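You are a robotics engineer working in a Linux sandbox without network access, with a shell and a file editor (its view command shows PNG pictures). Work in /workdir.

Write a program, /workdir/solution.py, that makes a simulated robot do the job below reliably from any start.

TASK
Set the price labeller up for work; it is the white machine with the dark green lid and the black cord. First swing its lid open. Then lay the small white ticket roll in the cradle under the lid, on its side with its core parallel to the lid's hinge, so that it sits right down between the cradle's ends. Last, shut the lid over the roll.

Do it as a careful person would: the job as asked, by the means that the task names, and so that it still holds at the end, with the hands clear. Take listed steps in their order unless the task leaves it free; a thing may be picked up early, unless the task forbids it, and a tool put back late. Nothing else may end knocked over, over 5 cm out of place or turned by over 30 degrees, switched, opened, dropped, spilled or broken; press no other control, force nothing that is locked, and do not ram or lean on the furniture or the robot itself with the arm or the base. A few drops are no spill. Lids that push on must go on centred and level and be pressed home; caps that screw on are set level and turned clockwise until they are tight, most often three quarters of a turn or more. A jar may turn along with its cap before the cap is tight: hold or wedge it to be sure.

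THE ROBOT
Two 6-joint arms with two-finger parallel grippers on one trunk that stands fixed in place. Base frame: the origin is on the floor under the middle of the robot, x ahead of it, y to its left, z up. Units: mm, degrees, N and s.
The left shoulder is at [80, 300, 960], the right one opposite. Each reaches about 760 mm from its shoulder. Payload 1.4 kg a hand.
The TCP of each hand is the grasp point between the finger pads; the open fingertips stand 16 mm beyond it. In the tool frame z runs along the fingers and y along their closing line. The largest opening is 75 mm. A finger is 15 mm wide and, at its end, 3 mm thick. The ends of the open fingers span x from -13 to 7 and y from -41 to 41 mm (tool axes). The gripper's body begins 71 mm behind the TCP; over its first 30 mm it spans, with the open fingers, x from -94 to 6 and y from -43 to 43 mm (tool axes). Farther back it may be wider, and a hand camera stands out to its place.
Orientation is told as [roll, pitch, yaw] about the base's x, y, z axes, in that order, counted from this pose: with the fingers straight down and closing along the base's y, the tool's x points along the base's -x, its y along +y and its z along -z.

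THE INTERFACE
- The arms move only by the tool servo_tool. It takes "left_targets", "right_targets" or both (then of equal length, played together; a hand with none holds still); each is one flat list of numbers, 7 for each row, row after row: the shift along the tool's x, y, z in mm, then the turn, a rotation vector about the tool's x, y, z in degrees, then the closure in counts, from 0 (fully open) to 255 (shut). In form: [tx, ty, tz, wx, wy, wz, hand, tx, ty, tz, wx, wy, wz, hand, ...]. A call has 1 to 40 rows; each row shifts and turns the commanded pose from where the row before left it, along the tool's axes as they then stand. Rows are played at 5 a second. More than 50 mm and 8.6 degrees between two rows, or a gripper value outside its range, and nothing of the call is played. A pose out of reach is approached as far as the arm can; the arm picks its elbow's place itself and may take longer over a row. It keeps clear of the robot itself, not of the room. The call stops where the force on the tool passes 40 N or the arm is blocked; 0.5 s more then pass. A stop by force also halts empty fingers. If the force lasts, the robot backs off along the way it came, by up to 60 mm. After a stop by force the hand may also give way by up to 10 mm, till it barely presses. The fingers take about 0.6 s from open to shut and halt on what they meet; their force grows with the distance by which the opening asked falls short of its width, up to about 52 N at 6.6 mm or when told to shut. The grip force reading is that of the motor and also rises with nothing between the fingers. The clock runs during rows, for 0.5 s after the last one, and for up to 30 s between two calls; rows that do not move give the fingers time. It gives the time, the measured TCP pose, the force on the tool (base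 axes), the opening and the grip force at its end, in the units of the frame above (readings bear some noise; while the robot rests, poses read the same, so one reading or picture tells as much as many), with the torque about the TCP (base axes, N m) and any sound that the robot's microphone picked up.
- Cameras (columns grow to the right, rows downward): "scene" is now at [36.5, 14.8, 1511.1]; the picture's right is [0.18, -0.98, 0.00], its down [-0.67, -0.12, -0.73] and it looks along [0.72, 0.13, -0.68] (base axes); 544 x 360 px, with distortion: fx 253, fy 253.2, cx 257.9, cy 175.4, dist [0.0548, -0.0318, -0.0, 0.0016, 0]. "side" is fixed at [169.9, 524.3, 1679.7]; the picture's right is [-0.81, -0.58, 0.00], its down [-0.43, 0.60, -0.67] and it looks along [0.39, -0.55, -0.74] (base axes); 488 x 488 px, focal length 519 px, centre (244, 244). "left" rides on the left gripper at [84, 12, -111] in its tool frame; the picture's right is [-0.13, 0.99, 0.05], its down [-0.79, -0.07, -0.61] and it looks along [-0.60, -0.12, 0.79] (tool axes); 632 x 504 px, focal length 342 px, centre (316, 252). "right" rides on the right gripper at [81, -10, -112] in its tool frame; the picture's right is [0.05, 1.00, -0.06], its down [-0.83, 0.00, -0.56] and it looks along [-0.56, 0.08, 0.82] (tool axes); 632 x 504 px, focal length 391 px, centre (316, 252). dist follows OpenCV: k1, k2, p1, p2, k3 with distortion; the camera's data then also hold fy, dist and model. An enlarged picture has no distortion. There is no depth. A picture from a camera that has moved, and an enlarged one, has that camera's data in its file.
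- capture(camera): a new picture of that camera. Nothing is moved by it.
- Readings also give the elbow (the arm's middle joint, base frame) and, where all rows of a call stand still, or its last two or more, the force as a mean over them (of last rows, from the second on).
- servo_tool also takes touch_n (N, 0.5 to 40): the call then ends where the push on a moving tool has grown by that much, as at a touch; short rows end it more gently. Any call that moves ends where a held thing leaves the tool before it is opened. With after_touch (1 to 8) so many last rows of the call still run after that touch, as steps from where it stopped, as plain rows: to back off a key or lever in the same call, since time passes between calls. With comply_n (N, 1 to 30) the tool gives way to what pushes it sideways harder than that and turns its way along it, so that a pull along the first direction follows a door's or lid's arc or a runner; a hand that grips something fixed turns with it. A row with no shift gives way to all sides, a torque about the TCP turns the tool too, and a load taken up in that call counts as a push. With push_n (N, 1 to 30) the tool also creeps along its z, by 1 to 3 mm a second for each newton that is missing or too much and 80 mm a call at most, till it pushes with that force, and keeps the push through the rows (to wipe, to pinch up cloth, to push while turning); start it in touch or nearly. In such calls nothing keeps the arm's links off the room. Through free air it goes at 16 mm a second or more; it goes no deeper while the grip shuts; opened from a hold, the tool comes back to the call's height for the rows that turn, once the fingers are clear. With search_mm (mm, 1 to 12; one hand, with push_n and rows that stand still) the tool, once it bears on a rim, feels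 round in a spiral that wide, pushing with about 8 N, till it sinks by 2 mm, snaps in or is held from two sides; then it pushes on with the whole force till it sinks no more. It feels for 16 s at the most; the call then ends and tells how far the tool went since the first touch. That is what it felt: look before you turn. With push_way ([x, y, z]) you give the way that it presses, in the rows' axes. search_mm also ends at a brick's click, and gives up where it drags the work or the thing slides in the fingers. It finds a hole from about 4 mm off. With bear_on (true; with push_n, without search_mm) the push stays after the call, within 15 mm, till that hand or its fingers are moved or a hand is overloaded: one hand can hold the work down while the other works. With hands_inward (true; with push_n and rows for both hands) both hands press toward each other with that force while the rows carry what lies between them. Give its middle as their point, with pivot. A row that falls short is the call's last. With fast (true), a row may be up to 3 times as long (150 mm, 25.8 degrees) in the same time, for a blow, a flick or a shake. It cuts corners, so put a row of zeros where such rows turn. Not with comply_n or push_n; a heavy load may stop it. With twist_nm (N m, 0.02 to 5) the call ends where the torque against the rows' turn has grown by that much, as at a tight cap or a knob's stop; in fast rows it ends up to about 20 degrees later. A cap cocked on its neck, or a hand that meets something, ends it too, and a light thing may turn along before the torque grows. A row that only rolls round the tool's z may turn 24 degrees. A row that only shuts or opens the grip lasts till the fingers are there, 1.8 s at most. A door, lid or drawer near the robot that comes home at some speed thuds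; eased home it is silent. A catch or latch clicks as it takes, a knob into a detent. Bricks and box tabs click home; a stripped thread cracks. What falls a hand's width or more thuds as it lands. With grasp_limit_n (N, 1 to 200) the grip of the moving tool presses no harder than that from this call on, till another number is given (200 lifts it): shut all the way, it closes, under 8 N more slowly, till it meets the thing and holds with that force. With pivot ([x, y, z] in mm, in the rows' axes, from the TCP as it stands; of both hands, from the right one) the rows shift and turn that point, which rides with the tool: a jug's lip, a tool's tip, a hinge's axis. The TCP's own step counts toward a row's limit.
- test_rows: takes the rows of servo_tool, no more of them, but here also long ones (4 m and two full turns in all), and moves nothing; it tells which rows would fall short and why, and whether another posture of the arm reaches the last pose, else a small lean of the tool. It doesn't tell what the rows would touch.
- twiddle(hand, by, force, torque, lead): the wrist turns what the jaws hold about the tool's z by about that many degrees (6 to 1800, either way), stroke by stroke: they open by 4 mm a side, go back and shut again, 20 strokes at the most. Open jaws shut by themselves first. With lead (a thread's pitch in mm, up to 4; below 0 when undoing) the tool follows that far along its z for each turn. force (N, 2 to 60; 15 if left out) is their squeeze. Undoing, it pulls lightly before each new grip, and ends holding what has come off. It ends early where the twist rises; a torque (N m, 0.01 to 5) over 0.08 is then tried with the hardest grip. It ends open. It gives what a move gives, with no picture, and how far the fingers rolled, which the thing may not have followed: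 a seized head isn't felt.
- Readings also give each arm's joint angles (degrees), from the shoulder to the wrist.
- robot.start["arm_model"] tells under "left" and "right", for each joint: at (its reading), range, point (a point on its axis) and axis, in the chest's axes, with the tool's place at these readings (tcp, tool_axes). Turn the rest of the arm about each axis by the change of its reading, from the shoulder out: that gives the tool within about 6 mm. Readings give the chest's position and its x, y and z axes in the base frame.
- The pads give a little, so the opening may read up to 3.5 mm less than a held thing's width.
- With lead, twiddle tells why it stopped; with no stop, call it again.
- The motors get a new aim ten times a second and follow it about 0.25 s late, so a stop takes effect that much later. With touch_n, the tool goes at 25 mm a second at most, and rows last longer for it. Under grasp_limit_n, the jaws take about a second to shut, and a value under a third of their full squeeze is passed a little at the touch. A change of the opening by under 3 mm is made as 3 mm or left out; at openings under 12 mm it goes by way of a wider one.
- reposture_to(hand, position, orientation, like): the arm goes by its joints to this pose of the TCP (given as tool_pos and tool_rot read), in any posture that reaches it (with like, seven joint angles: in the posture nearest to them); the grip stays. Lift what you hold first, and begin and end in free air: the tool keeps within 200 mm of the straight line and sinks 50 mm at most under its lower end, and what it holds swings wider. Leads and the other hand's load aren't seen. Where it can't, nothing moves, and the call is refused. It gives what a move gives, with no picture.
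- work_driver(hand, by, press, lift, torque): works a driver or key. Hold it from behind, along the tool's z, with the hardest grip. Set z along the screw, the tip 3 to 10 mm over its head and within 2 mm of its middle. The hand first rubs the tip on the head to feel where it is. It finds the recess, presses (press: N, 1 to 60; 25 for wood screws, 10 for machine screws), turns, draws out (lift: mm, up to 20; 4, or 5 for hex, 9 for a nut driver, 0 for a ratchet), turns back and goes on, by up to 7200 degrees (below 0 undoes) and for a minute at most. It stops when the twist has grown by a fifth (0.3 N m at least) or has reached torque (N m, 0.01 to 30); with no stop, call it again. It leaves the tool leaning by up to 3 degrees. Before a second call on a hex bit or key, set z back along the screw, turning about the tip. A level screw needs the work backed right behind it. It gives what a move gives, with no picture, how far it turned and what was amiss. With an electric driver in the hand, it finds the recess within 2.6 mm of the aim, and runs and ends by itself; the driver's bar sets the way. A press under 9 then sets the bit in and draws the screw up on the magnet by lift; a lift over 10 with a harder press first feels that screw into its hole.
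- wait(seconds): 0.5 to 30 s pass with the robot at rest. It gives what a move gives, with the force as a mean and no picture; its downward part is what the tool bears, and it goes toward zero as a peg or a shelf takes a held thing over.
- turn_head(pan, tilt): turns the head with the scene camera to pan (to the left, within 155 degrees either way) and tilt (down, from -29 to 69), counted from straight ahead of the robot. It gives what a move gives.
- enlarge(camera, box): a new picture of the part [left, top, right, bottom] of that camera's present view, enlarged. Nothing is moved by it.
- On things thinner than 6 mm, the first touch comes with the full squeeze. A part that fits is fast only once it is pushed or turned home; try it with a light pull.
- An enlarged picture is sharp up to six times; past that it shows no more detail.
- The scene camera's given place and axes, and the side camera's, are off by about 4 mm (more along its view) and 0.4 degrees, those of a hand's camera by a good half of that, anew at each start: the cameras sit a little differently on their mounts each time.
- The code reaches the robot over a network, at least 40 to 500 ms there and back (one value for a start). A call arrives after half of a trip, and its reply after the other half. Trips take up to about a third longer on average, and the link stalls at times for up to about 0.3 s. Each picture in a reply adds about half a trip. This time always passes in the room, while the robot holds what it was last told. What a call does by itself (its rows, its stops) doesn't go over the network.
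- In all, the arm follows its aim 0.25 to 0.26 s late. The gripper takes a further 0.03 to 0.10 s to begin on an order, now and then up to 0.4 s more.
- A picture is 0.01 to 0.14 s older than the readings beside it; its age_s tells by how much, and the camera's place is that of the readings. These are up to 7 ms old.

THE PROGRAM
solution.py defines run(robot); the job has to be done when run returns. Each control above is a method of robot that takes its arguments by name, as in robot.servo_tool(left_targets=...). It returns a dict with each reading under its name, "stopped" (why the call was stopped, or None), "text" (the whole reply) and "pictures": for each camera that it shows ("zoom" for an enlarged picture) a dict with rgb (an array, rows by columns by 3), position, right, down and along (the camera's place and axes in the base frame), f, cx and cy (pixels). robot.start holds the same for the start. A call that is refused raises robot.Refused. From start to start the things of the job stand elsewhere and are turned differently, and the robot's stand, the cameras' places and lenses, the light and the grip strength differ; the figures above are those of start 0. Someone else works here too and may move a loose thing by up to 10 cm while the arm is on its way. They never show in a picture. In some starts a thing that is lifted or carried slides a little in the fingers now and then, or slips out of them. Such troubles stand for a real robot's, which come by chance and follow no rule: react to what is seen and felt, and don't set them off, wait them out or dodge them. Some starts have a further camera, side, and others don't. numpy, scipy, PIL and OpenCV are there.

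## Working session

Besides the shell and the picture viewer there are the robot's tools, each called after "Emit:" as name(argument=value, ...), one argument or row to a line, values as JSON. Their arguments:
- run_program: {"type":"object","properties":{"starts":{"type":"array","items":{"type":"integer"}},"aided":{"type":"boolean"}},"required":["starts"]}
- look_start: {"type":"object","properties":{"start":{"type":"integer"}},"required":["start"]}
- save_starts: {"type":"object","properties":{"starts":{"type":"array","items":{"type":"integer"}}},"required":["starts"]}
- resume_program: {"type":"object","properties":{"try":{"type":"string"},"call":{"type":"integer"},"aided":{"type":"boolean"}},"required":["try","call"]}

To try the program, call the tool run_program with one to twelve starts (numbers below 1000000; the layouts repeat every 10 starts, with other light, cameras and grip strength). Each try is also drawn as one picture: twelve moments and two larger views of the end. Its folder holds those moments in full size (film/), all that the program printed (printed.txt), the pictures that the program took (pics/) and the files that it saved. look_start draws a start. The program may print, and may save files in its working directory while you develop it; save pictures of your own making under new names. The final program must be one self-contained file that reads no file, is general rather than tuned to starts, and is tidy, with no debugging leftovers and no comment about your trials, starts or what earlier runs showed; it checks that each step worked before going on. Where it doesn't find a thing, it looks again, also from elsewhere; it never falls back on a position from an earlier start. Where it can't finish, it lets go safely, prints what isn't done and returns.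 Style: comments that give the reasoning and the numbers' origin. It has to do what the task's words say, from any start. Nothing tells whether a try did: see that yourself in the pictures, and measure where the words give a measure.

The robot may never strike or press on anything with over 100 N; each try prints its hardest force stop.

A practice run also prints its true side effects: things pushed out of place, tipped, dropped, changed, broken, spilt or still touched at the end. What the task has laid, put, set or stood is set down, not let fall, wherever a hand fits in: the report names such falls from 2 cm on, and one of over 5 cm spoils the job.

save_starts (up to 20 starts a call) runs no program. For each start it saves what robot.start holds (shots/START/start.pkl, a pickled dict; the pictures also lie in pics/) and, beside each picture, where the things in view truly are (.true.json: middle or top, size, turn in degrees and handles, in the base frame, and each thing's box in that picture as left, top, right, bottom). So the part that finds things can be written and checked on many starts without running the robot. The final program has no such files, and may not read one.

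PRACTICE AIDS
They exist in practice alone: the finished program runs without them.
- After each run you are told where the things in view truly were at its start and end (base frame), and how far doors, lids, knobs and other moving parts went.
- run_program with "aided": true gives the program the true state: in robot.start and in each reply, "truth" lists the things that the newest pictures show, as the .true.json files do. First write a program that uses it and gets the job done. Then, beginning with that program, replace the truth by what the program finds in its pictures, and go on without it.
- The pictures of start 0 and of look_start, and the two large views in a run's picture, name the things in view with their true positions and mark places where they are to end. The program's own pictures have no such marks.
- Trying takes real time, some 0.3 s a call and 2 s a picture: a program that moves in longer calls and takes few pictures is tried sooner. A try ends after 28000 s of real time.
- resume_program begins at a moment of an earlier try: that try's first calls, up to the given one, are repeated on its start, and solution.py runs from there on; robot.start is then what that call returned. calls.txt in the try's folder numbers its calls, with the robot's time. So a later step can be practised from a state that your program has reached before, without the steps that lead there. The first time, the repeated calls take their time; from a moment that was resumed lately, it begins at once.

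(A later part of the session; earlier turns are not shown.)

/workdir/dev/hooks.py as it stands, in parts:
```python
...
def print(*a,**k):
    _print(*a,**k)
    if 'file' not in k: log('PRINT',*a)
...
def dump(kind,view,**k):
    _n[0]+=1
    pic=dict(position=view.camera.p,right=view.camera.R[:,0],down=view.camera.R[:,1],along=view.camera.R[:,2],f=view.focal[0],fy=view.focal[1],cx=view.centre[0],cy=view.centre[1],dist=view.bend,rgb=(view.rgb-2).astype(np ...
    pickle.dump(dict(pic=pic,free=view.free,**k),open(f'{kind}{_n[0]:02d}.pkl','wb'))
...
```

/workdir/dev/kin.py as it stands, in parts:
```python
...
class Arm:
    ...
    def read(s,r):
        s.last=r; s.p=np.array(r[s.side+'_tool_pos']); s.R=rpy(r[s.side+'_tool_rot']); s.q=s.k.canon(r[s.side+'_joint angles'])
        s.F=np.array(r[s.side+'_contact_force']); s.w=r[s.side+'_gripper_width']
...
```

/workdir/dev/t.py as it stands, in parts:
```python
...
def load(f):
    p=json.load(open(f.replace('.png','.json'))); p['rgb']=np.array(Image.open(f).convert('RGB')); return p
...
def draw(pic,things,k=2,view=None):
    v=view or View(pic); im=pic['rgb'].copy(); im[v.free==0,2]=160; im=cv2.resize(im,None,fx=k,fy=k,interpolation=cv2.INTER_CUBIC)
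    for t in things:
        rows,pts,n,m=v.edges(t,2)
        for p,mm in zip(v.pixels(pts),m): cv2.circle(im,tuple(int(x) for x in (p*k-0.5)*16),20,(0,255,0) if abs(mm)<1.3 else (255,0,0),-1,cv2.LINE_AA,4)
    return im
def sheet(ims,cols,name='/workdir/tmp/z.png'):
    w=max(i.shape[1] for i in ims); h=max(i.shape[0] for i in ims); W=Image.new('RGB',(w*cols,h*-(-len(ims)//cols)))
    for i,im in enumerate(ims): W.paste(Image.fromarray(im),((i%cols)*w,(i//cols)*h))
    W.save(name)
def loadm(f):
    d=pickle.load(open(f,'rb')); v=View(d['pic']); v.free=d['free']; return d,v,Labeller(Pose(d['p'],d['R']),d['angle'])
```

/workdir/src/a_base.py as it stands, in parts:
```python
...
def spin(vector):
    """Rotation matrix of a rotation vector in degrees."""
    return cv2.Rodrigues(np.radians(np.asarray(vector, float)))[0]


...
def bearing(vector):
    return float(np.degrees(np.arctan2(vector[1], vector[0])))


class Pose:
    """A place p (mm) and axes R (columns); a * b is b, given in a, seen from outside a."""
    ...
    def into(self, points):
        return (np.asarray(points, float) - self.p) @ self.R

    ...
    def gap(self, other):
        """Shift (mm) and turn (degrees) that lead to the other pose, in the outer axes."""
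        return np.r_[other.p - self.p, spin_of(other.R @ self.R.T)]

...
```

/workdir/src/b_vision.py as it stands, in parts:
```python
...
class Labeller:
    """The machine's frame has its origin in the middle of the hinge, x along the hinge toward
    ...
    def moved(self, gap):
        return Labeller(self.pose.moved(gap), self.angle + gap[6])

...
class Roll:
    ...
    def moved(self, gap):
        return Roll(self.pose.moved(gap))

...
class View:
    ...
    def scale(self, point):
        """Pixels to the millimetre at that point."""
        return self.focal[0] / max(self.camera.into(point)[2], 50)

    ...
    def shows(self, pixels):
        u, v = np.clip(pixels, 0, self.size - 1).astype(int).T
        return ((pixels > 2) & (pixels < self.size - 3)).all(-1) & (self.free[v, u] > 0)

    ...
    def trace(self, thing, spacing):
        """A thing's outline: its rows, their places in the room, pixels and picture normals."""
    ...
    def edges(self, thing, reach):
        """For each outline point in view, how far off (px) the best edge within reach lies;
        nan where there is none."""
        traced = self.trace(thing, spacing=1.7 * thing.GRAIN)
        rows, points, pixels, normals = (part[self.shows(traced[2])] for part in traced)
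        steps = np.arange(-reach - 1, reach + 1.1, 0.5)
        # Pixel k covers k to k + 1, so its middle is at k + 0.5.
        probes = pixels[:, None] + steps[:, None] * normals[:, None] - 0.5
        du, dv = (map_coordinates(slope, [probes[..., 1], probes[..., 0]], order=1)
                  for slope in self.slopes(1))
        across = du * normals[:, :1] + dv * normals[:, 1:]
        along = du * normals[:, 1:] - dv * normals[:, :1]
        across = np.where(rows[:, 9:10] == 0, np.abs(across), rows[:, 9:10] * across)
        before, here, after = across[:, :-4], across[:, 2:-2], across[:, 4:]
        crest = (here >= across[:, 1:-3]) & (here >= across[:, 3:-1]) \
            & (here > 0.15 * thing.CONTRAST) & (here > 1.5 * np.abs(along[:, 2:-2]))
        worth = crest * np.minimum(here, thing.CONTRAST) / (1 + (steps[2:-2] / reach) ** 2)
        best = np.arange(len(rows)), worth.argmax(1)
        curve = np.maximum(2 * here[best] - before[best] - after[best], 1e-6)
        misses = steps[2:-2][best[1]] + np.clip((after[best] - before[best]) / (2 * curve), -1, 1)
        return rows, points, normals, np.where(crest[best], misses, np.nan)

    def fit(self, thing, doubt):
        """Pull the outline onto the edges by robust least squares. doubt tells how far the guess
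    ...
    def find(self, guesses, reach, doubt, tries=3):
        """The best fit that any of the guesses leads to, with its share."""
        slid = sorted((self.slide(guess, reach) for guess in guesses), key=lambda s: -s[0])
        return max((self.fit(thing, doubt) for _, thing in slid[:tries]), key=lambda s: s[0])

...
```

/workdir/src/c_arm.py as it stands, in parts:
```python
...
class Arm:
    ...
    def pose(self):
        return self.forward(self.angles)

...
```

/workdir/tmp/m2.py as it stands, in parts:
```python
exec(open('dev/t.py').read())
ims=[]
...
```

View /workdir/tmp/z.png

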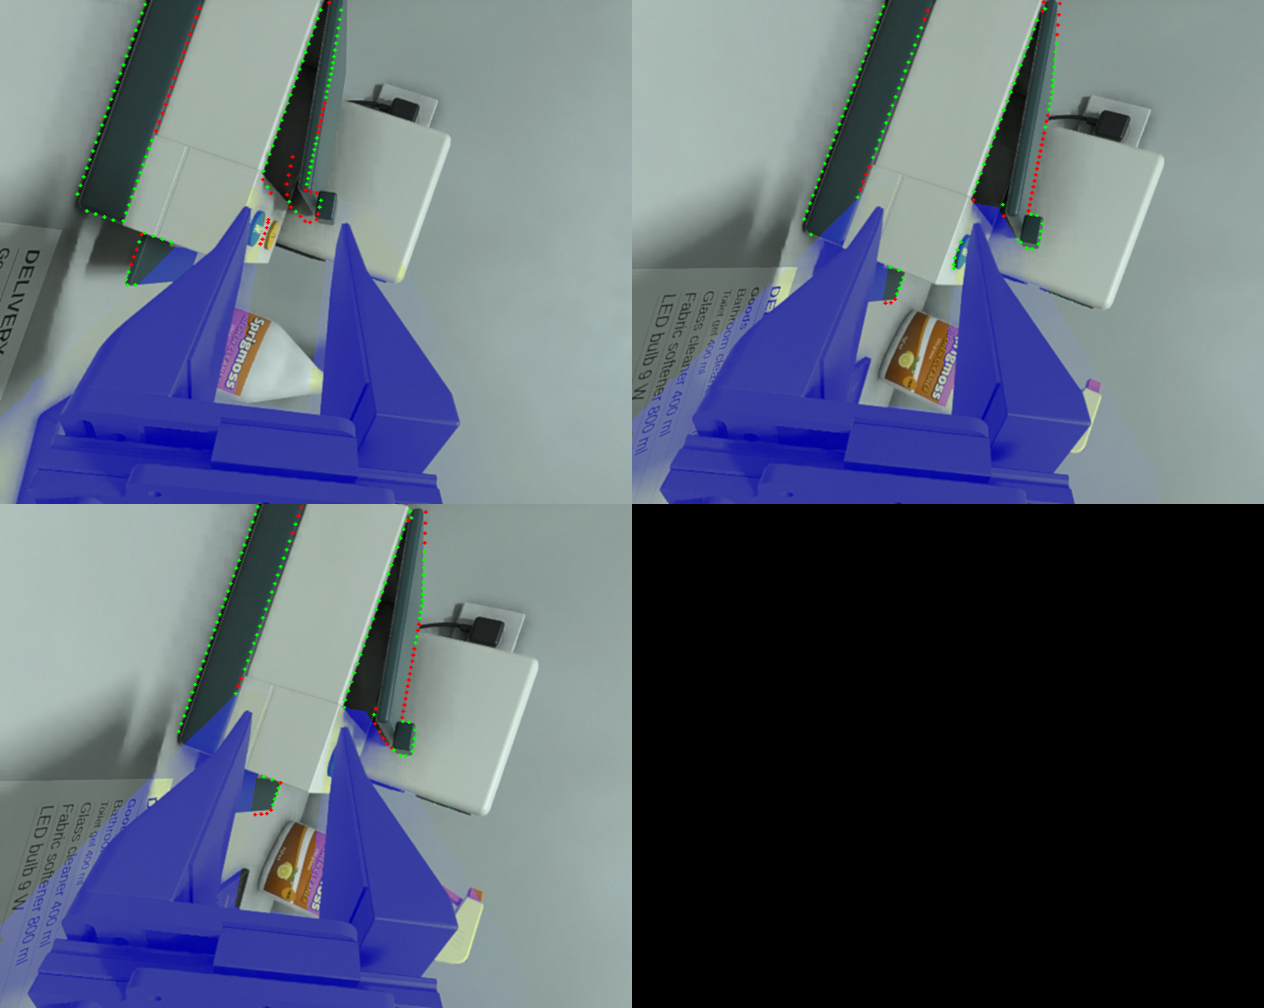

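```bash
cd /workdir && cat runs/024_start2445/pics/032_right.json; echo; for d in runs/024_*; do python3 - <<E
import json
for c in ('left','right','scene'):
    j=json.load(open('$d/pics/000_%s.json'%c)); print('$d',c,{k:v for k,v in j.items() if k not in ('position','right','down','along','age_s','camera')})
E
done; python3 dev/s.py 024 023 022 | grep tray | cut -c1-200
```

```text
{"position": [512.9, -55.7, 1017.2], "right": [0.1188, 0.3469, 0.9303], "down": [0.0839, -0.9371, 0.3387], "along": [0.9894, 0.0378, -0.1404], "f": 390.3, "cx": 316.0, "cy": 252.0, "age_s": 0.046}
runs/024_start2001 left {'f': 350.2, 'cx': 316.0, 'cy': 252.0}
runs/024_start2001 right {'f': 368.6, 'cx': 316.0, 'cy': 252.0}
runs/024_start2001 scene {'f': 248.5, 'cx': 270.2, 'cy': 185.3, 'fy': 248.9, 'dist': [0.1, -0.0514, 0.0012, -0.0006, 0], 'model': 'radial'}
runs/024_start2112 left {'f': 325.8, 'cx': 316.0, 'cy': 252.0}
runs/024_start2112 right {'f': 388.7, 'cx': 316.0, 'cy': 252.0}
runs/024_start2112 scene {'f': 208.0, 'cx': 265.9, 'cy': 179.1, 'fy': 208.1, 'dist': [0.092, -0.0173, -0.0003, -0.0004, 0], 'model': 'radial'}
runs/024_start2223 left {'f': 328.1, 'cx': 316.0, 'cy': 252.0}
runs/024_start2223 right {'f': 361.4, 'cx': 316.0, 'cy': 252.0}
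runs/024_start2223 scene {'f': 221.1, 'cx': 278.6, 'cy': 181.0, 'fy': 220.6, 'dist': [0.0888, -0.0357, 0.001, 0.0001, 0], 'model': 'radial'}
runs/024_start2334 left {'f': 339.2, 'cx': 316.0, 'cy': 252.0}
runs/024_start2334 right {'f': 313.8, 'cx': 316.0, 'cy': 252.0}
runs/024_start2334 scene {'f': 267.3, 'cx': 279.2, 'cy': 181.7, 'fy': 267.3, 'dist': [0.1, -0.0199, -0.0026, 0.0012, 0], 'model': 'radial'}
runs/024_start2445 left {'f': 375.6, 'cx': 316.0, 'cy': 252.0}
runs/024_start2445 right {'f': 390.3, 'cx': 316.0, 'cy': 252.0}
runs/024_start2445 scene {'f': 225.7, 'cx': 263.4, 'cy': 177.5, 'fy': 225.6, 'dist': [0.1, -0.0306, -0.0006, -0.0004, 0], 'model': 'radial'}
runs/024_start2556 left {'f': 389.2, 'cx': 316.0, 'cy': 252.0}
runs/024_start2556 right {'f': 345.9, 'cx': 316.0, 'cy': 252.0}
runs/024_start2556 scene {'f': 244.5, 'cx': 269.4, 'cy': 189.9, 'fy': 244.3, 'dist': [0.1, -0.0424, 0.0003, -0.0007, 0], 'model': 'radial'}
runs/024_start2667 left {'f': 372.2, 'cx': 316.0, 'cy': 252.0}
runs/024_start2667 right {'f': 367.8, 'cx': 316.0, 'cy': 252.0}
runs/024_start2667 scene {'f': 255.2, 'cx': 264.9, 'cy': 179.6, 'fy': 256.1, 'dist': [0.1, -0.0162, 0.0003, -0.0013, 0], 'model': 'radial'}
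runs/024_start2778 left {'f': 316.6, 'cx': 316.0, 'cy': 252.0}
runs/024_start2778 right {'f': 343.4, 'cx': 316.0, 'cy': 252.0}
runs/024_start2778 scene {'f': 266.3, 'cx': 269.8, 'cy': 182.1, 'fy': 265.9, 'dist': [0.1, -0.0117, 0.0001, 0.0002, 0], 'model': 'radial'}
runs/024_start2889 left {'f': 343.2, 'cx': 316.0, 'cy': 252.0}
runs/024_start2889 right {'f': 342.3, 'cx': 316.0, 'cy': 252.0}
runs/024_start2889 scene {'f': 221.7, 'cx': 271.9, 'cy': 177.6, 'fy': 221.6, 'dist': [0.0859, -0.0127, 0.0002, 0.0006, 0], 'model': 'radial'}
runs/024_start2990 left {'f': 349.1, 'cx': 316.0, 'cy': 252.0}
runs/024_start2990 right {'f': 384.7, 'cx': 316.0, 'cy': 252.0}
runs/024_start2990 scene {'f': 225.7, 'cx': 282.7, 'cy': 187.2, 'fy': 225.1, 'dist': [0.0815, -0.0105, -0.0002, 0.0001, 0], 'model': 'radial'}
022_start22 H(746,88,-1)17 m83 want24/42 ROLL(478,1) r84 r88 aside m75 tray w10.1 H(732,96,-12)17 m89 d-8 H105 ROLL(441,205) r95 r95 h96 m86 !!emulated slip -90. H105 ROLL(626,42 lying) r83 r84 h82(-2
023_start101 H(764,126,-7)-0 m75 want0/42 m73 d-8 tug11 H106 ROLL(484,4) r99 r93 aside H106 ROLL(451,181) r94 r87 h99 m81 sink20 h94 sink21 dz2 H106 b98(3,-63,-0.06) m78 press20 click H(769,139,-13)-0
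023_start1090 H(752,147,-3)10 m90 want0/42 m84 d-8 H105 ROLL(480,58) r95 r98 aside H105 ROLL(451,190) r94 r94 h91 m89 sink12 h95 sink12 dz4 STOP[grip<lay_roll:l 83.0 grip<lay_roll at [713] H105 b96(-5
023_start212 H(768,89,-1)17 m86 want28/42 ROLL(499,2) r88 r92 aside m71 tray w11.2 H(755,96,-14)17 m87 d-8 H101 ROLL(459,208) r87 r93 h98 m87 sink19 h98 sink19 dz-1 H101 b96(-4,-65,-0.04) m84 press20 
023_start323 H(779,203,-6)0 m84 want4/42 ROLL(479,127) r93 r84 aside m84 tray w10.2 H(773,205,-11)-0 m85 want0/28 m85 d-8 tug16 H106 ROLL(446,253) r79 r90 h94 m87 sink17 h98 sink17 dz2 H105 b97(10,-63
023_start434 H(772,248,3)-0 m73 d-8 tug11 H106 ROLL(485,96) r96 r96 aside H106 ROLL(433,196) r88 r91 h95 m89 sink24 h97 sink24 dz-2 H105 b98(5,-65,-0.02) m83 press20 click H-0 !!END strayed 1
023_start545 H(780,102,2)10 m83 want32/42 ROLL(517,-46) r92 r91 aside m69 tray w10.1 STOP[move<pull_tray: the held thing left the too] !!stopped in row 14 (right hand): the held thing left the tool; t
023_start656 H(771,222,7)11 m87 d-16 H101 ROLL(485,94) r93 r93 aside H101 ROLL(441,200) r89 r91 h95 m87 sink21 h98 sink21 dz1 H101 b100(4,-65,0.12) m82 press20 click H-0 !!END strayed 1
023_start767 H(790,334,6)-0 m74 d-8 tug13 H106 ROLL(508,183) r78 r79 aside H106 ROLL(474,263) r92 r79 h94 m84 sink23 h98 sink21 dz-1 H106 b96(5,-63,0.06) m82 press20 click H-0 !!END strayed 1
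023_start878 H(771,297,4)-0 m72 d-8 tug11 H106 ROLL(495,118) r76 r79 aside H106 ROLL(461,195) r74 r73 h94 m77 sink10 h90 sink10 dz1 H106 b97(-2,-64,-0.05) m76 press20 click H(772,302,1)-0 !!END straye
023_start989 H(776,80,-7)-0 m88 want48/42 ROLL(482,1) r84 r93 aside m82 tray w9.5 H(760,84,-19)-0 m86 d-8 tug8 H(765,85,-19)106 ROLL(422,196) r95 r95 h95 m93 sink26 h94 sink25 dz2 H105 b97(-9,-60,-0.0
024_start2001 H(757,137,-7)-0 m87 want0/42 m84 d-8 tug11 H106 ROLL(478,14) r72 r77 aside H106 ROLL(446,190) r93 r94 h91 m87 sink17 h94 sink17 dz2 H106 b95(1,-67,-0.02) m78 press20 click H-0 !!END stra
024_start2112 H(757,87,-1)17 m82 want26/42 ROLL(489,-1) r88 r94 aside m71 tray w10.6 H(742,93,-12)17 m86 d-8 H106 ROLL(455,202) r94 r94 h94 m86 sink12 h97 sink13 dz10 STOP[grip<lay_roll:l 110.1 grip<l
024_start2223 H(779,214,-6)0 m83 want4/42 ROLL(479,137) r91 r87 aside m80 tray w10.6 H(772,216,-10)-0 m86 want0/28 m84 d-8 tug16 H106 ROLL(446,262) r81 r85 h88 m86 sink15 h94 sink14 dz2 H106 b95(2,-65
024_start2334 H(788,242,2)-0 m72 d-8 tug13 H105 ROLL(499,92) r86 r84 aside H105 ROLL(449,191) r89 r82 h95 m80 sink23 h98 sink23 dz-2 H105 b96(1,-64,-0.06) m81 press20 click H-0 !!END strayed 1
024_start2445 H(765,106,2)10 m87 want40/42 ROLL(502,-41) r87 r94 aside m65 tray w19.5 STOP[move<pull_tray: the held thing left the too] !!stopped in row 14 (right hand): the held thing left the tool; 
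024_start2556 H(770,216,7)11 m89 d-17 H104 ROLL(486,86) r93 r95 aside H104 ROLL(441,192) r91 r93 h98 m88 sink23 h93 sink22 dz2 H104 b100(-8,-65,0.10) m83 press20 click H-0 !!END strayed 0
024_start2667 H(776,332,6)-0 m71 d-8 tug13 H106 ROLL(495,181) r79 r88 h98 m87 sink19 h97 sink19 dz-3 H106 b94(3,-66,-0.01) m82 press20 click H-0 !!END strayed 1
024_start2778 H(766,302,4)-0 m86 d-8 tug13 H105 ROLL(490,123) r89 r91 h89 m82 sink10 h98 sink11 dz4 H105 b94(-7,-66,-0.05) m76 press20 click H0 !!END strayed 1
024_start2889 H(789,78,-7)-0 m86 want42/42 ROLL(494,-3) r81 r84 aside m84 tray w9.5 H(776,80,-20)-0 m84 d-8 tug8 H106 ROLL(438,190) r89 r84 h87 m92 sink25 h95 sink25 dz3 H106 b97(-4,-67,-0.00) m85 pre
024_start2990 H(754,156,-3)10 m84 want0/42 m85 d-8 H105 ROLL(485,65) r93 r89 h96 m84 sink10 h99(-3,-2,-0°) sink14 dz2 STOP[grip<lay_roll:l 66.7 grip<lay_roll at [723] H105 b96(-0,-66,-0.00) m81 press2
```

```bash
cd /workdir && cat > tmp/m3.py <<'E'
exec(open('dev/t.py').read())
ims=[]
for f in sys.argv[1:]:
    d,v,m=loadm(f)
    doubt = (30, 30, 30, 5, 5, 5, 2)
    guesses = [m.moved(np.r_[x, 0, 0, tilt, 0, 0, 0]) for x in (-25, 0, 25) for tilt in (-4, 0, 4)]
    rough = v.find(guesses, 55, doubt, tries=6)[1]
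    guesses = [rough.moved(np.r_[0, 0, 0, 0, pitch, yaw, 0]) for pitch in (-2, 0, 2) for yaw in (-2, 0, 2)]
    share, seen = v.find(guesses, 8, doubt, tries=9)
    print(f,round(share,2),m.pose.gap(seen.pose),seen.angle, seen.pose.into(v.camera.p))
    im=draw(d['pic'],[seen],3,v)
    px=v.trace(seen,5)[2]; px=px[v.shows(px)]*3
    lo=np.maximum(px.min(0)-20,0).astype(int); hi=(px.max(0)+20).astype(int)
    ims.append(im[lo[1]:hi[1],lo[0]:hi[0]])
sheet(ims,2)
E
python3 tmp/m3.py runs/024_start2445/m01.pkl runs/024_start2112/m02.pkl runs/024_start2889/m02.pkl runs/024_start2667/m01.pkl
```

```text
runs/024_start2445/m01.pkl 0.87 [ 4.7  0.5 -9.6 -0.3  1.9  0.1] 10.570603370417595 [-324.8  -64.5   77.5]
runs/024_start2112/m02.pkl 0.71 [-11.7   5.9  17.1  -0.8  -3.2   1.3] 15.533510009979235 [-244.7 -156.2   38. ]
runs/024_start2889/m02.pkl 0.84 [-20.    8.8   8.3  -0.1  -1.    1.6] 0.09345209404914659 [-243.4 -149.2   45.1]
runs/024_start2667/m01.pkl 0.71 [14.  -1.   5.3  0.3 -2.2 -0.2] -0.22872122917342558 [-296.8  -75.6   99.2]
```

View /workdir/tmp/z.png

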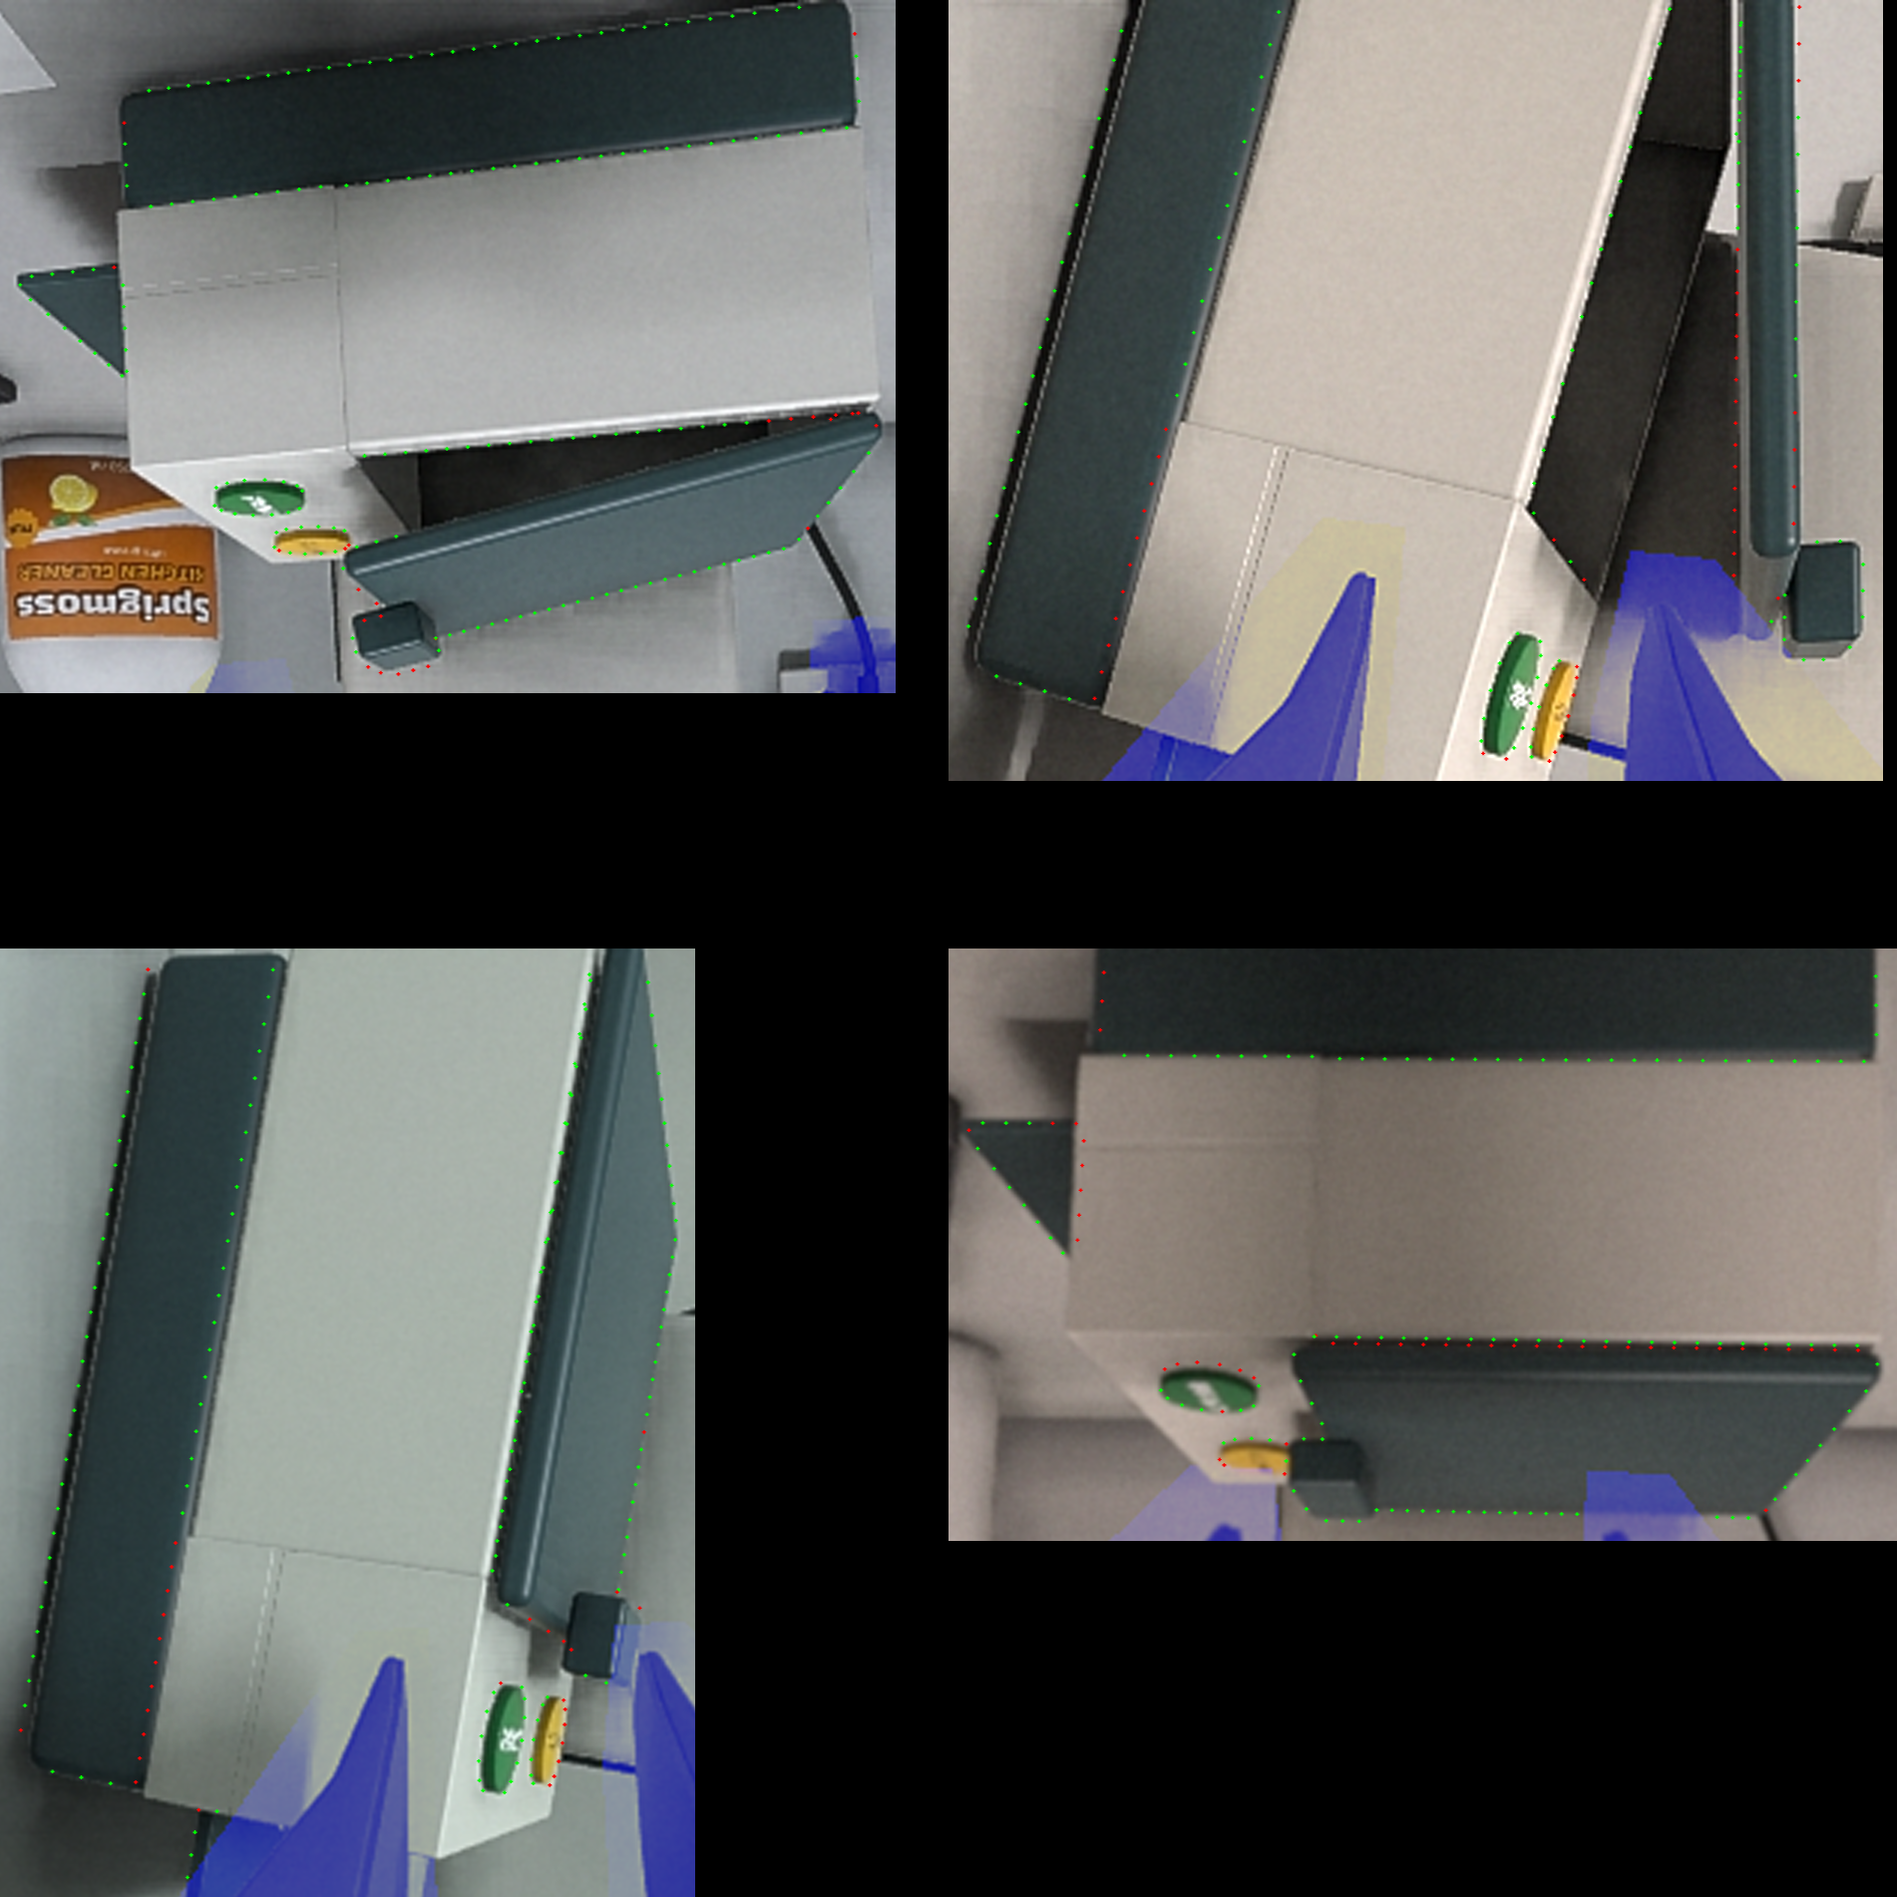

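```bash
cd /workdir && nproc; ls runs/*/m*.pkl | wc -l; ls -d runs/*/m01.pkl | cut -c6-8 | uniq -c; python3 - <<'E'
import json,glob
for f in sorted(glob.glob('shots/*/pics/000_scene.true.json'))[:60]:
    t={o['name']:o for o in json.load(open(f))['things']}
    print(f.split('/')[1],t['price labeller'].get('size'),t.get('ticket roll',{}).get('size'),end=' | ')
E
```

```text
2
226
      6 018
      4 019
      8 020
      5 021
      4 022
     10 023
     10 024Traceback (most recent call last):
  File "<stdin>", line 4, in <module>
KeyError: 'price labeller'
```

```bash
cd /workdir && python3 - <<'E'
import json,glob
for f in sorted(glob.glob('shots/*/pics/000_scene.true.json'))[:60]:
    t={o['name']:o for o in json.load(open(f))['things']}
    print(f.split('/')[1],t.get('price labeller',{}).get('size'),t.get('ticket roll',{}).get('size'),end=' | ')
E
cat > tmp/all.py <<'E'
exec(open('dev/t.py').read())
import re
out=[]
t0=time.time()
for f in sorted(glob.glob('runs/*/m[0-9]*.pkl')):
    d,v,m=loadm(f)
    doubt = (30, 30, 30, 5, 5, 5, 2)
    guesses = [m.moved(np.r_[x, 0, 0, tilt, 0, 0, 0]) for x in (-25, 0, 25) for tilt in (-4, 0, 4)]
    rough = v.find(guesses, 55, doubt, tries=6)[1]
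    guesses = [rough.moved(np.r_[0, 0, 0, 0, pitch, yaw, 0]) for pitch in (-2, 0, 2) for yaw in (-2, 0, 2)]
    share, seen = v.find(guesses, 8, doubt, tries=9)
    out.append((f,d['side'],share,seen.pose.p,seen.pose.R,seen.angle))
pickle.dump(out,open('tmp/all.pkl','wb'))
print(time.time()-t0)
E
python3 tmp/all.py
```

```text
0 None [56.0, 56.0, 57.0] | 1 None [56.0, 56.0, 57.0] | 10 None [56.0, 56.0, 57.0] | 11 None [56.0, 56.0, 57.0] | 12 None [56.0, 56.0, 57.0] | 13 None [56.0, 56.0, 57.0] | 14 None [56.0, 56.0, 57.0] | 15 None [56.0, 56.0, 57.0] | 16 None [56.0, 56.0, 57.0] | 17 None [56.0, 56.0, 57.0] | 18 None [56.0, 56.0, 57.0] | 19 None [56.0, 56.0, 57.0] | 2 None [56.0, 56.0, 57.0] | 3 None [56.0, 56.0, 57.0] | 4 None [56.0, 56.0, 57.0] | 5 None [56.0, 56.0, 57.0] | 6 None [56.0, 56.0, 57.0] | 7 None [56.0, 56.0, 57.0] | 8 None [56.0, 56.0, 57.0] | 9 None [56.0, 56.0, 57.0] | 114.64151501655579
```

```bash
cd /workdir && cat > tmp/res.py <<'E'
exec(open('dev/t.py').read())
import collections
src=open('src/b_vision.py').read().replace('np.minimum(here, thing.CONTRAST)','np.minimum(here, 3*thing.CONTRAST)'); exec(src)
G=collections.defaultdict(lambda: collections.defaultdict(list))
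sh=collections.defaultdict(list)
for f,side,share,p,R,a in pickle.load(open('tmp/all.pkl','rb')):
    d,v,m=loadm(f); s2,t=v.fit(Labeller(Pose(p,R),a),(30,30,30,5,5,5,2))
    cls=side[0]+('shut' if a<4 else 'ajar' if a<40 else 'open')
    sh[cls].append((share,s2,abs(Pose(p,R).gap(t.pose)[4])))
    rows,pts,n,mi=v.edges(t,4)
    loc=rows[:,:9].copy(); sw=rows[:,10]>0
    loc[sw]=(loc[sw].reshape(-1,3)@spin(-t.angle*X)).reshape(-1,9)
    for r,l,pt,mm in zip(rows,loc,pts,mi):
        k=np.abs(l[3:6]).argmax()
        if abs(l[3+k])<0.99999 or (abs(l[1]+154)<13 and l[2]>-6 and not r[10]):
            key=('key',int(l[0]>0),int(round(bearing(l[6:9])/90))%4)
        else:
            key=('lid' if r[10] else 'body','xyz'[k])+tuple(int(round(l[j]/8)*8) for j in range(3) if j!=k)+(int(r[9]),)
        G[key][cls].append(mm/v.scale(pt))
for c,s in sh.items(): print(c,len(s),np.round(np.mean(s,0),3).tolist())
cl=['lshut','lajar','lopen','rshut','rajar']
for key in sorted(G,key=str):
    if sum(map(len,G[key].values()))<80: continue
    print(f'{str(key):34}',*[(f'| {len(x)/len(sh[c]):4.1f} nan{np.isnan(x).mean():.1f} {np.nanmedian(x):4.1f} ±{np.nanstd(x):.1f}' if len(x)>10 and not np.isnan(x).all() else '|'+' '*22) for c in cl for x in [np.array(G[key][c])]])
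E
python3 tmp/res.py 2>&1 | grep -v Warn
```

```text
lajar 55 [0.838, 0.832, 0.065]
lopen 93 [0.836, 0.831, 0.036]
rajar 14 [0.693, 0.679, 0.435]
lshut 52 [0.786, 0.784, 0.002]
rshut 12 [0.804, 0.794, 0.097]
('body', 'x', -216, -64, 1)        |  7.1 nan0.1 -0.1 ±0.8 |  6.9 nan0.1 -0.4 ±0.4 |  7.0 nan0.1 -0.1 ±1.0 |                       |                      
('body', 'x', 0, -8, -1)           |                       |                       |  6.3 nan0.0 -0.4 ±1.0 |                       |  3.9 nan0.2 -0.1 ±0.7
('body', 'y', -40, -64, 1)         |  4.7 nan0.2  0.8 ±0.5 |  5.0 nan0.1  0.9 ±0.6 |  5.0 nan0.1  0.9 ±0.2 |  4.3 nan0.3 -0.5 ±0.7 |  2.3 nan0.5 -0.2 ±0.5
('body', 'y', -56, -104, 1)        | 13.3 nan0.0  0.2 ±0.5 | 20.4 nan0.0  0.1 ±0.5 | 24.8 nan0.0 -0.0 ±0.8 | 28.1 nan0.0  0.1 ±0.1 | 25.1 nan0.0  0.0 ±0.2
('body', 'y', -56, -72, -1)        | 18.4 nan0.0 -0.4 ±0.3 | 21.4 nan0.0 -0.1 ±0.2 | 23.2 nan0.0 -0.1 ±0.1 | 18.3 nan0.0 -0.2 ±0.3 | 16.0 nan0.0 -0.9 ±1.1
('body', 'y', -56, -8, -1)         | 23.5 nan0.0 -0.7 ±0.5 | 23.8 nan0.0 -0.1 ±0.7 |                       | 19.8 nan0.0 -0.1 ±0.2 | 17.4 nan0.0  0.0 ±0.3
('body', 'y', -64, -72, -1)        |  7.8 nan0.0 -0.0 ±0.2 |  8.2 nan0.0  0.1 ±0.1 |  8.9 nan0.0  0.2 ±0.2 | 11.0 nan0.0 -2.0 ±0.6 |  9.9 nan0.0 -1.0 ±0.7
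('body', 'z', -40, -216, 1)        |  1.0 nan0.1  1.2 ±0.5 |  1.0 nan0.1  0.5 ±0.3 |  1.0 nan0.1  0.6 ±0.7 |                       |                      
('body', 'z', -56, -176, 1)        |  2.8 nan0.0  1.5 ±0.7 |  3.4 nan0.0  0.6 ±0.6 |  3.8 nan0.0  0.8 ±0.6 |  3.5 nan0.0 -0.4 ±0.8 |  2.9 nan0.1 -0.4 ±0.6
('body', 'z', -56, 0, 1)           |  1.8 nan0.0 -0.1 ±0.1 |  2.7 nan0.0 -0.7 ±0.2 |  3.1 nan0.1 -2.3 ±1.2 |                       |                      
('body', 'z', -64, -176, -1)       |  5.2 nan0.0  1.5 ±0.6 |  4.9 nan0.0  0.5 ±0.4 |  5.1 nan0.0  1.0 ±0.5 |  1.7 nan0.0  0.1 ±0.7 |  1.1 nan0.1  0.2 ±0.7
('key', 0, 0)                      |  3.0 nan0.1  0.4 ±0.7 |  2.9 nan0.0  0.1 ±0.5 |  2.5 nan0.1 -0.3 ±0.6 |  2.5 nan0.2 -0.1 ±0.4 |  2.0 nan0.1 -0.1 ±0.6
('key', 0, 1)                      |  4.0 nan0.0 -0.8 ±0.7 |  3.9 nan0.0 -0.2 ±0.3 |  3.0 nan0.0 -0.3 ±0.4 |  2.8 nan0.0 -0.7 ±0.5 |  2.6 nan0.0 -0.3 ±0.6
('key', 0, 2)                      |  3.0 nan0.0 -1.3 ±0.3 |  2.9 nan0.0 -0.5 ±0.2 |  2.8 nan0.0 -0.0 ±0.3 |  1.5 nan0.0 -0.7 ±0.1 |  2.1 nan0.2 -0.1 ±0.2
('key', 0, 3)                      |  4.0 nan0.0  0.1 ±0.7 |  3.9 nan0.0 -0.4 ±0.4 |  3.8 nan0.0 -0.4 ±0.4 |  2.5 nan0.0 -0.5 ±0.3 |  2.8 nan0.2 -0.5 ±0.5
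('key', 1, 0)                      |  2.8 nan0.2 -1.2 ±1.1 |  2.9 nan0.0 -0.3 ±1.0 |  1.7 nan0.0 -0.5 ±1.2 |  3.0 nan0.6 -1.6 ±1.0 |  2.2 nan0.4  0.2 ±1.6
('key', 1, 1)                      |  1.9 nan0.3 -0.5 ±0.5 |  3.7 nan0.3 -0.6 ±0.7 |  2.1 nan0.1 -0.8 ±0.7 |  3.8 nan0.1 -0.4 ±1.1 |  2.6 nan0.1 -0.8 ±1.6
('key', 1, 2)                      |  3.0 nan0.0 -0.6 ±0.4 |  2.9 nan0.0 -0.8 ±0.3 |  2.1 nan0.0 -0.5 ±0.2 |  2.7 nan0.0 -0.3 ±0.2 |  2.1 nan0.2 -0.3 ±1.1
('key', 1, 3)                      |  3.9 nan0.2 -0.8 ±0.8 |  3.7 nan0.1 -0.7 ±0.7 |  2.9 nan0.1 -0.4 ±0.9 |  3.5 nan0.1 -1.8 ±1.0 |  2.6 nan0.3 -0.9 ±1.2
('lid', 'x', -128, 0, 1)           |  2.8 nan0.1  0.3 ±0.5 |  2.0 nan0.1 -0.9 ±0.9 |  3.9 nan0.0 -0.6 ±1.2 |  3.6 nan0.3  0.0 ±1.8 |  0.8 nan0.7  0.7 ±0.5
('lid', 'x', -136, 16, 1)          |  1.9 nan0.0 -0.2 ±0.4 |  1.2 nan0.0 -1.3 ±0.4 |                       |                       |  0.8 nan0.2 -0.1 ±1.6
('lid', 'x', 0, 0, 1)              |  8.0 nan0.1  0.3 ±0.3 |  7.2 nan0.1  0.0 ±0.3 |  7.4 nan0.1  0.2 ±1.4 | 10.2 nan0.0 -0.2 ±0.2 |  3.2 nan0.0 -0.0 ±0.4
('lid', 'y', -16, 8, 1)            |  2.0 nan0.0  0.3 ±0.4 |  1.7 nan0.0  1.9 ±0.3 |                       |                       |                      
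('lid', 'y', -56, -8, 1)           | 24.5 nan0.0 -0.0 ±0.2 |  6.1 nan0.3 -0.0 ±1.2 |                       | 19.8 nan0.0 -0.1 ±0.2 |  5.0 nan0.2 -1.7 ±1.3
('lid', 'y', -56, 0, 1)            |                       |  0.4 nan0.0 -0.8 ±0.3 | 23.4 nan0.0  0.0 ±0.2 |                       | 11.0 nan0.1 -0.1 ±0.8
('lid', 'y', 16, 16, 1)            |  3.0 nan0.0 -0.9 ±0.3 |  2.8 nan0.0 -1.8 ±0.2 |                       |  1.8 nan0.0 -1.9 ±0.4 |                      
('lid', 'y', 56, -8, 1)            |                       |                       | 14.7 nan0.2 -0.1 ±0.9 |                       |  7.8 nan0.6 -1.0 ±1.5
('lid', 'y', 56, 0, 1)             | 23.4 nan0.0  0.0 ±0.5 | 22.2 nan0.0  0.0 ±0.5 |                       | 20.0 nan0.1  0.2 ±0.5 |  9.4 nan0.2 -0.1 ±0.9
('lid', 'z', -16, -136, 1)         |  1.8 nan0.0 -0.5 ±0.4 |  1.5 nan0.0 -0.5 ±0.5 |                       |                       |                      
('lid', 'z', -56, -128, 1)         |  1.0 nan0.0  0.1 ±0.6 |  0.8 nan0.0 -0.1 ±0.6 |  0.6 nan0.1 -1.4 ±0.8 |                       |                      
('lid', 'z', -56, 0, 1)            |  1.0 nan0.0  0.4 ±0.5 |  1.0 nan0.0  1.1 ±0.5 |  1.0 nan0.0  1.0 ±0.9 |                       |                      
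('lid', 'z', 16, -120, 1)          |  0.8 nan0.1  0.1 ±0.4 |  1.5 nan0.0  0.4 ±0.4 |                       |                       |                      
```

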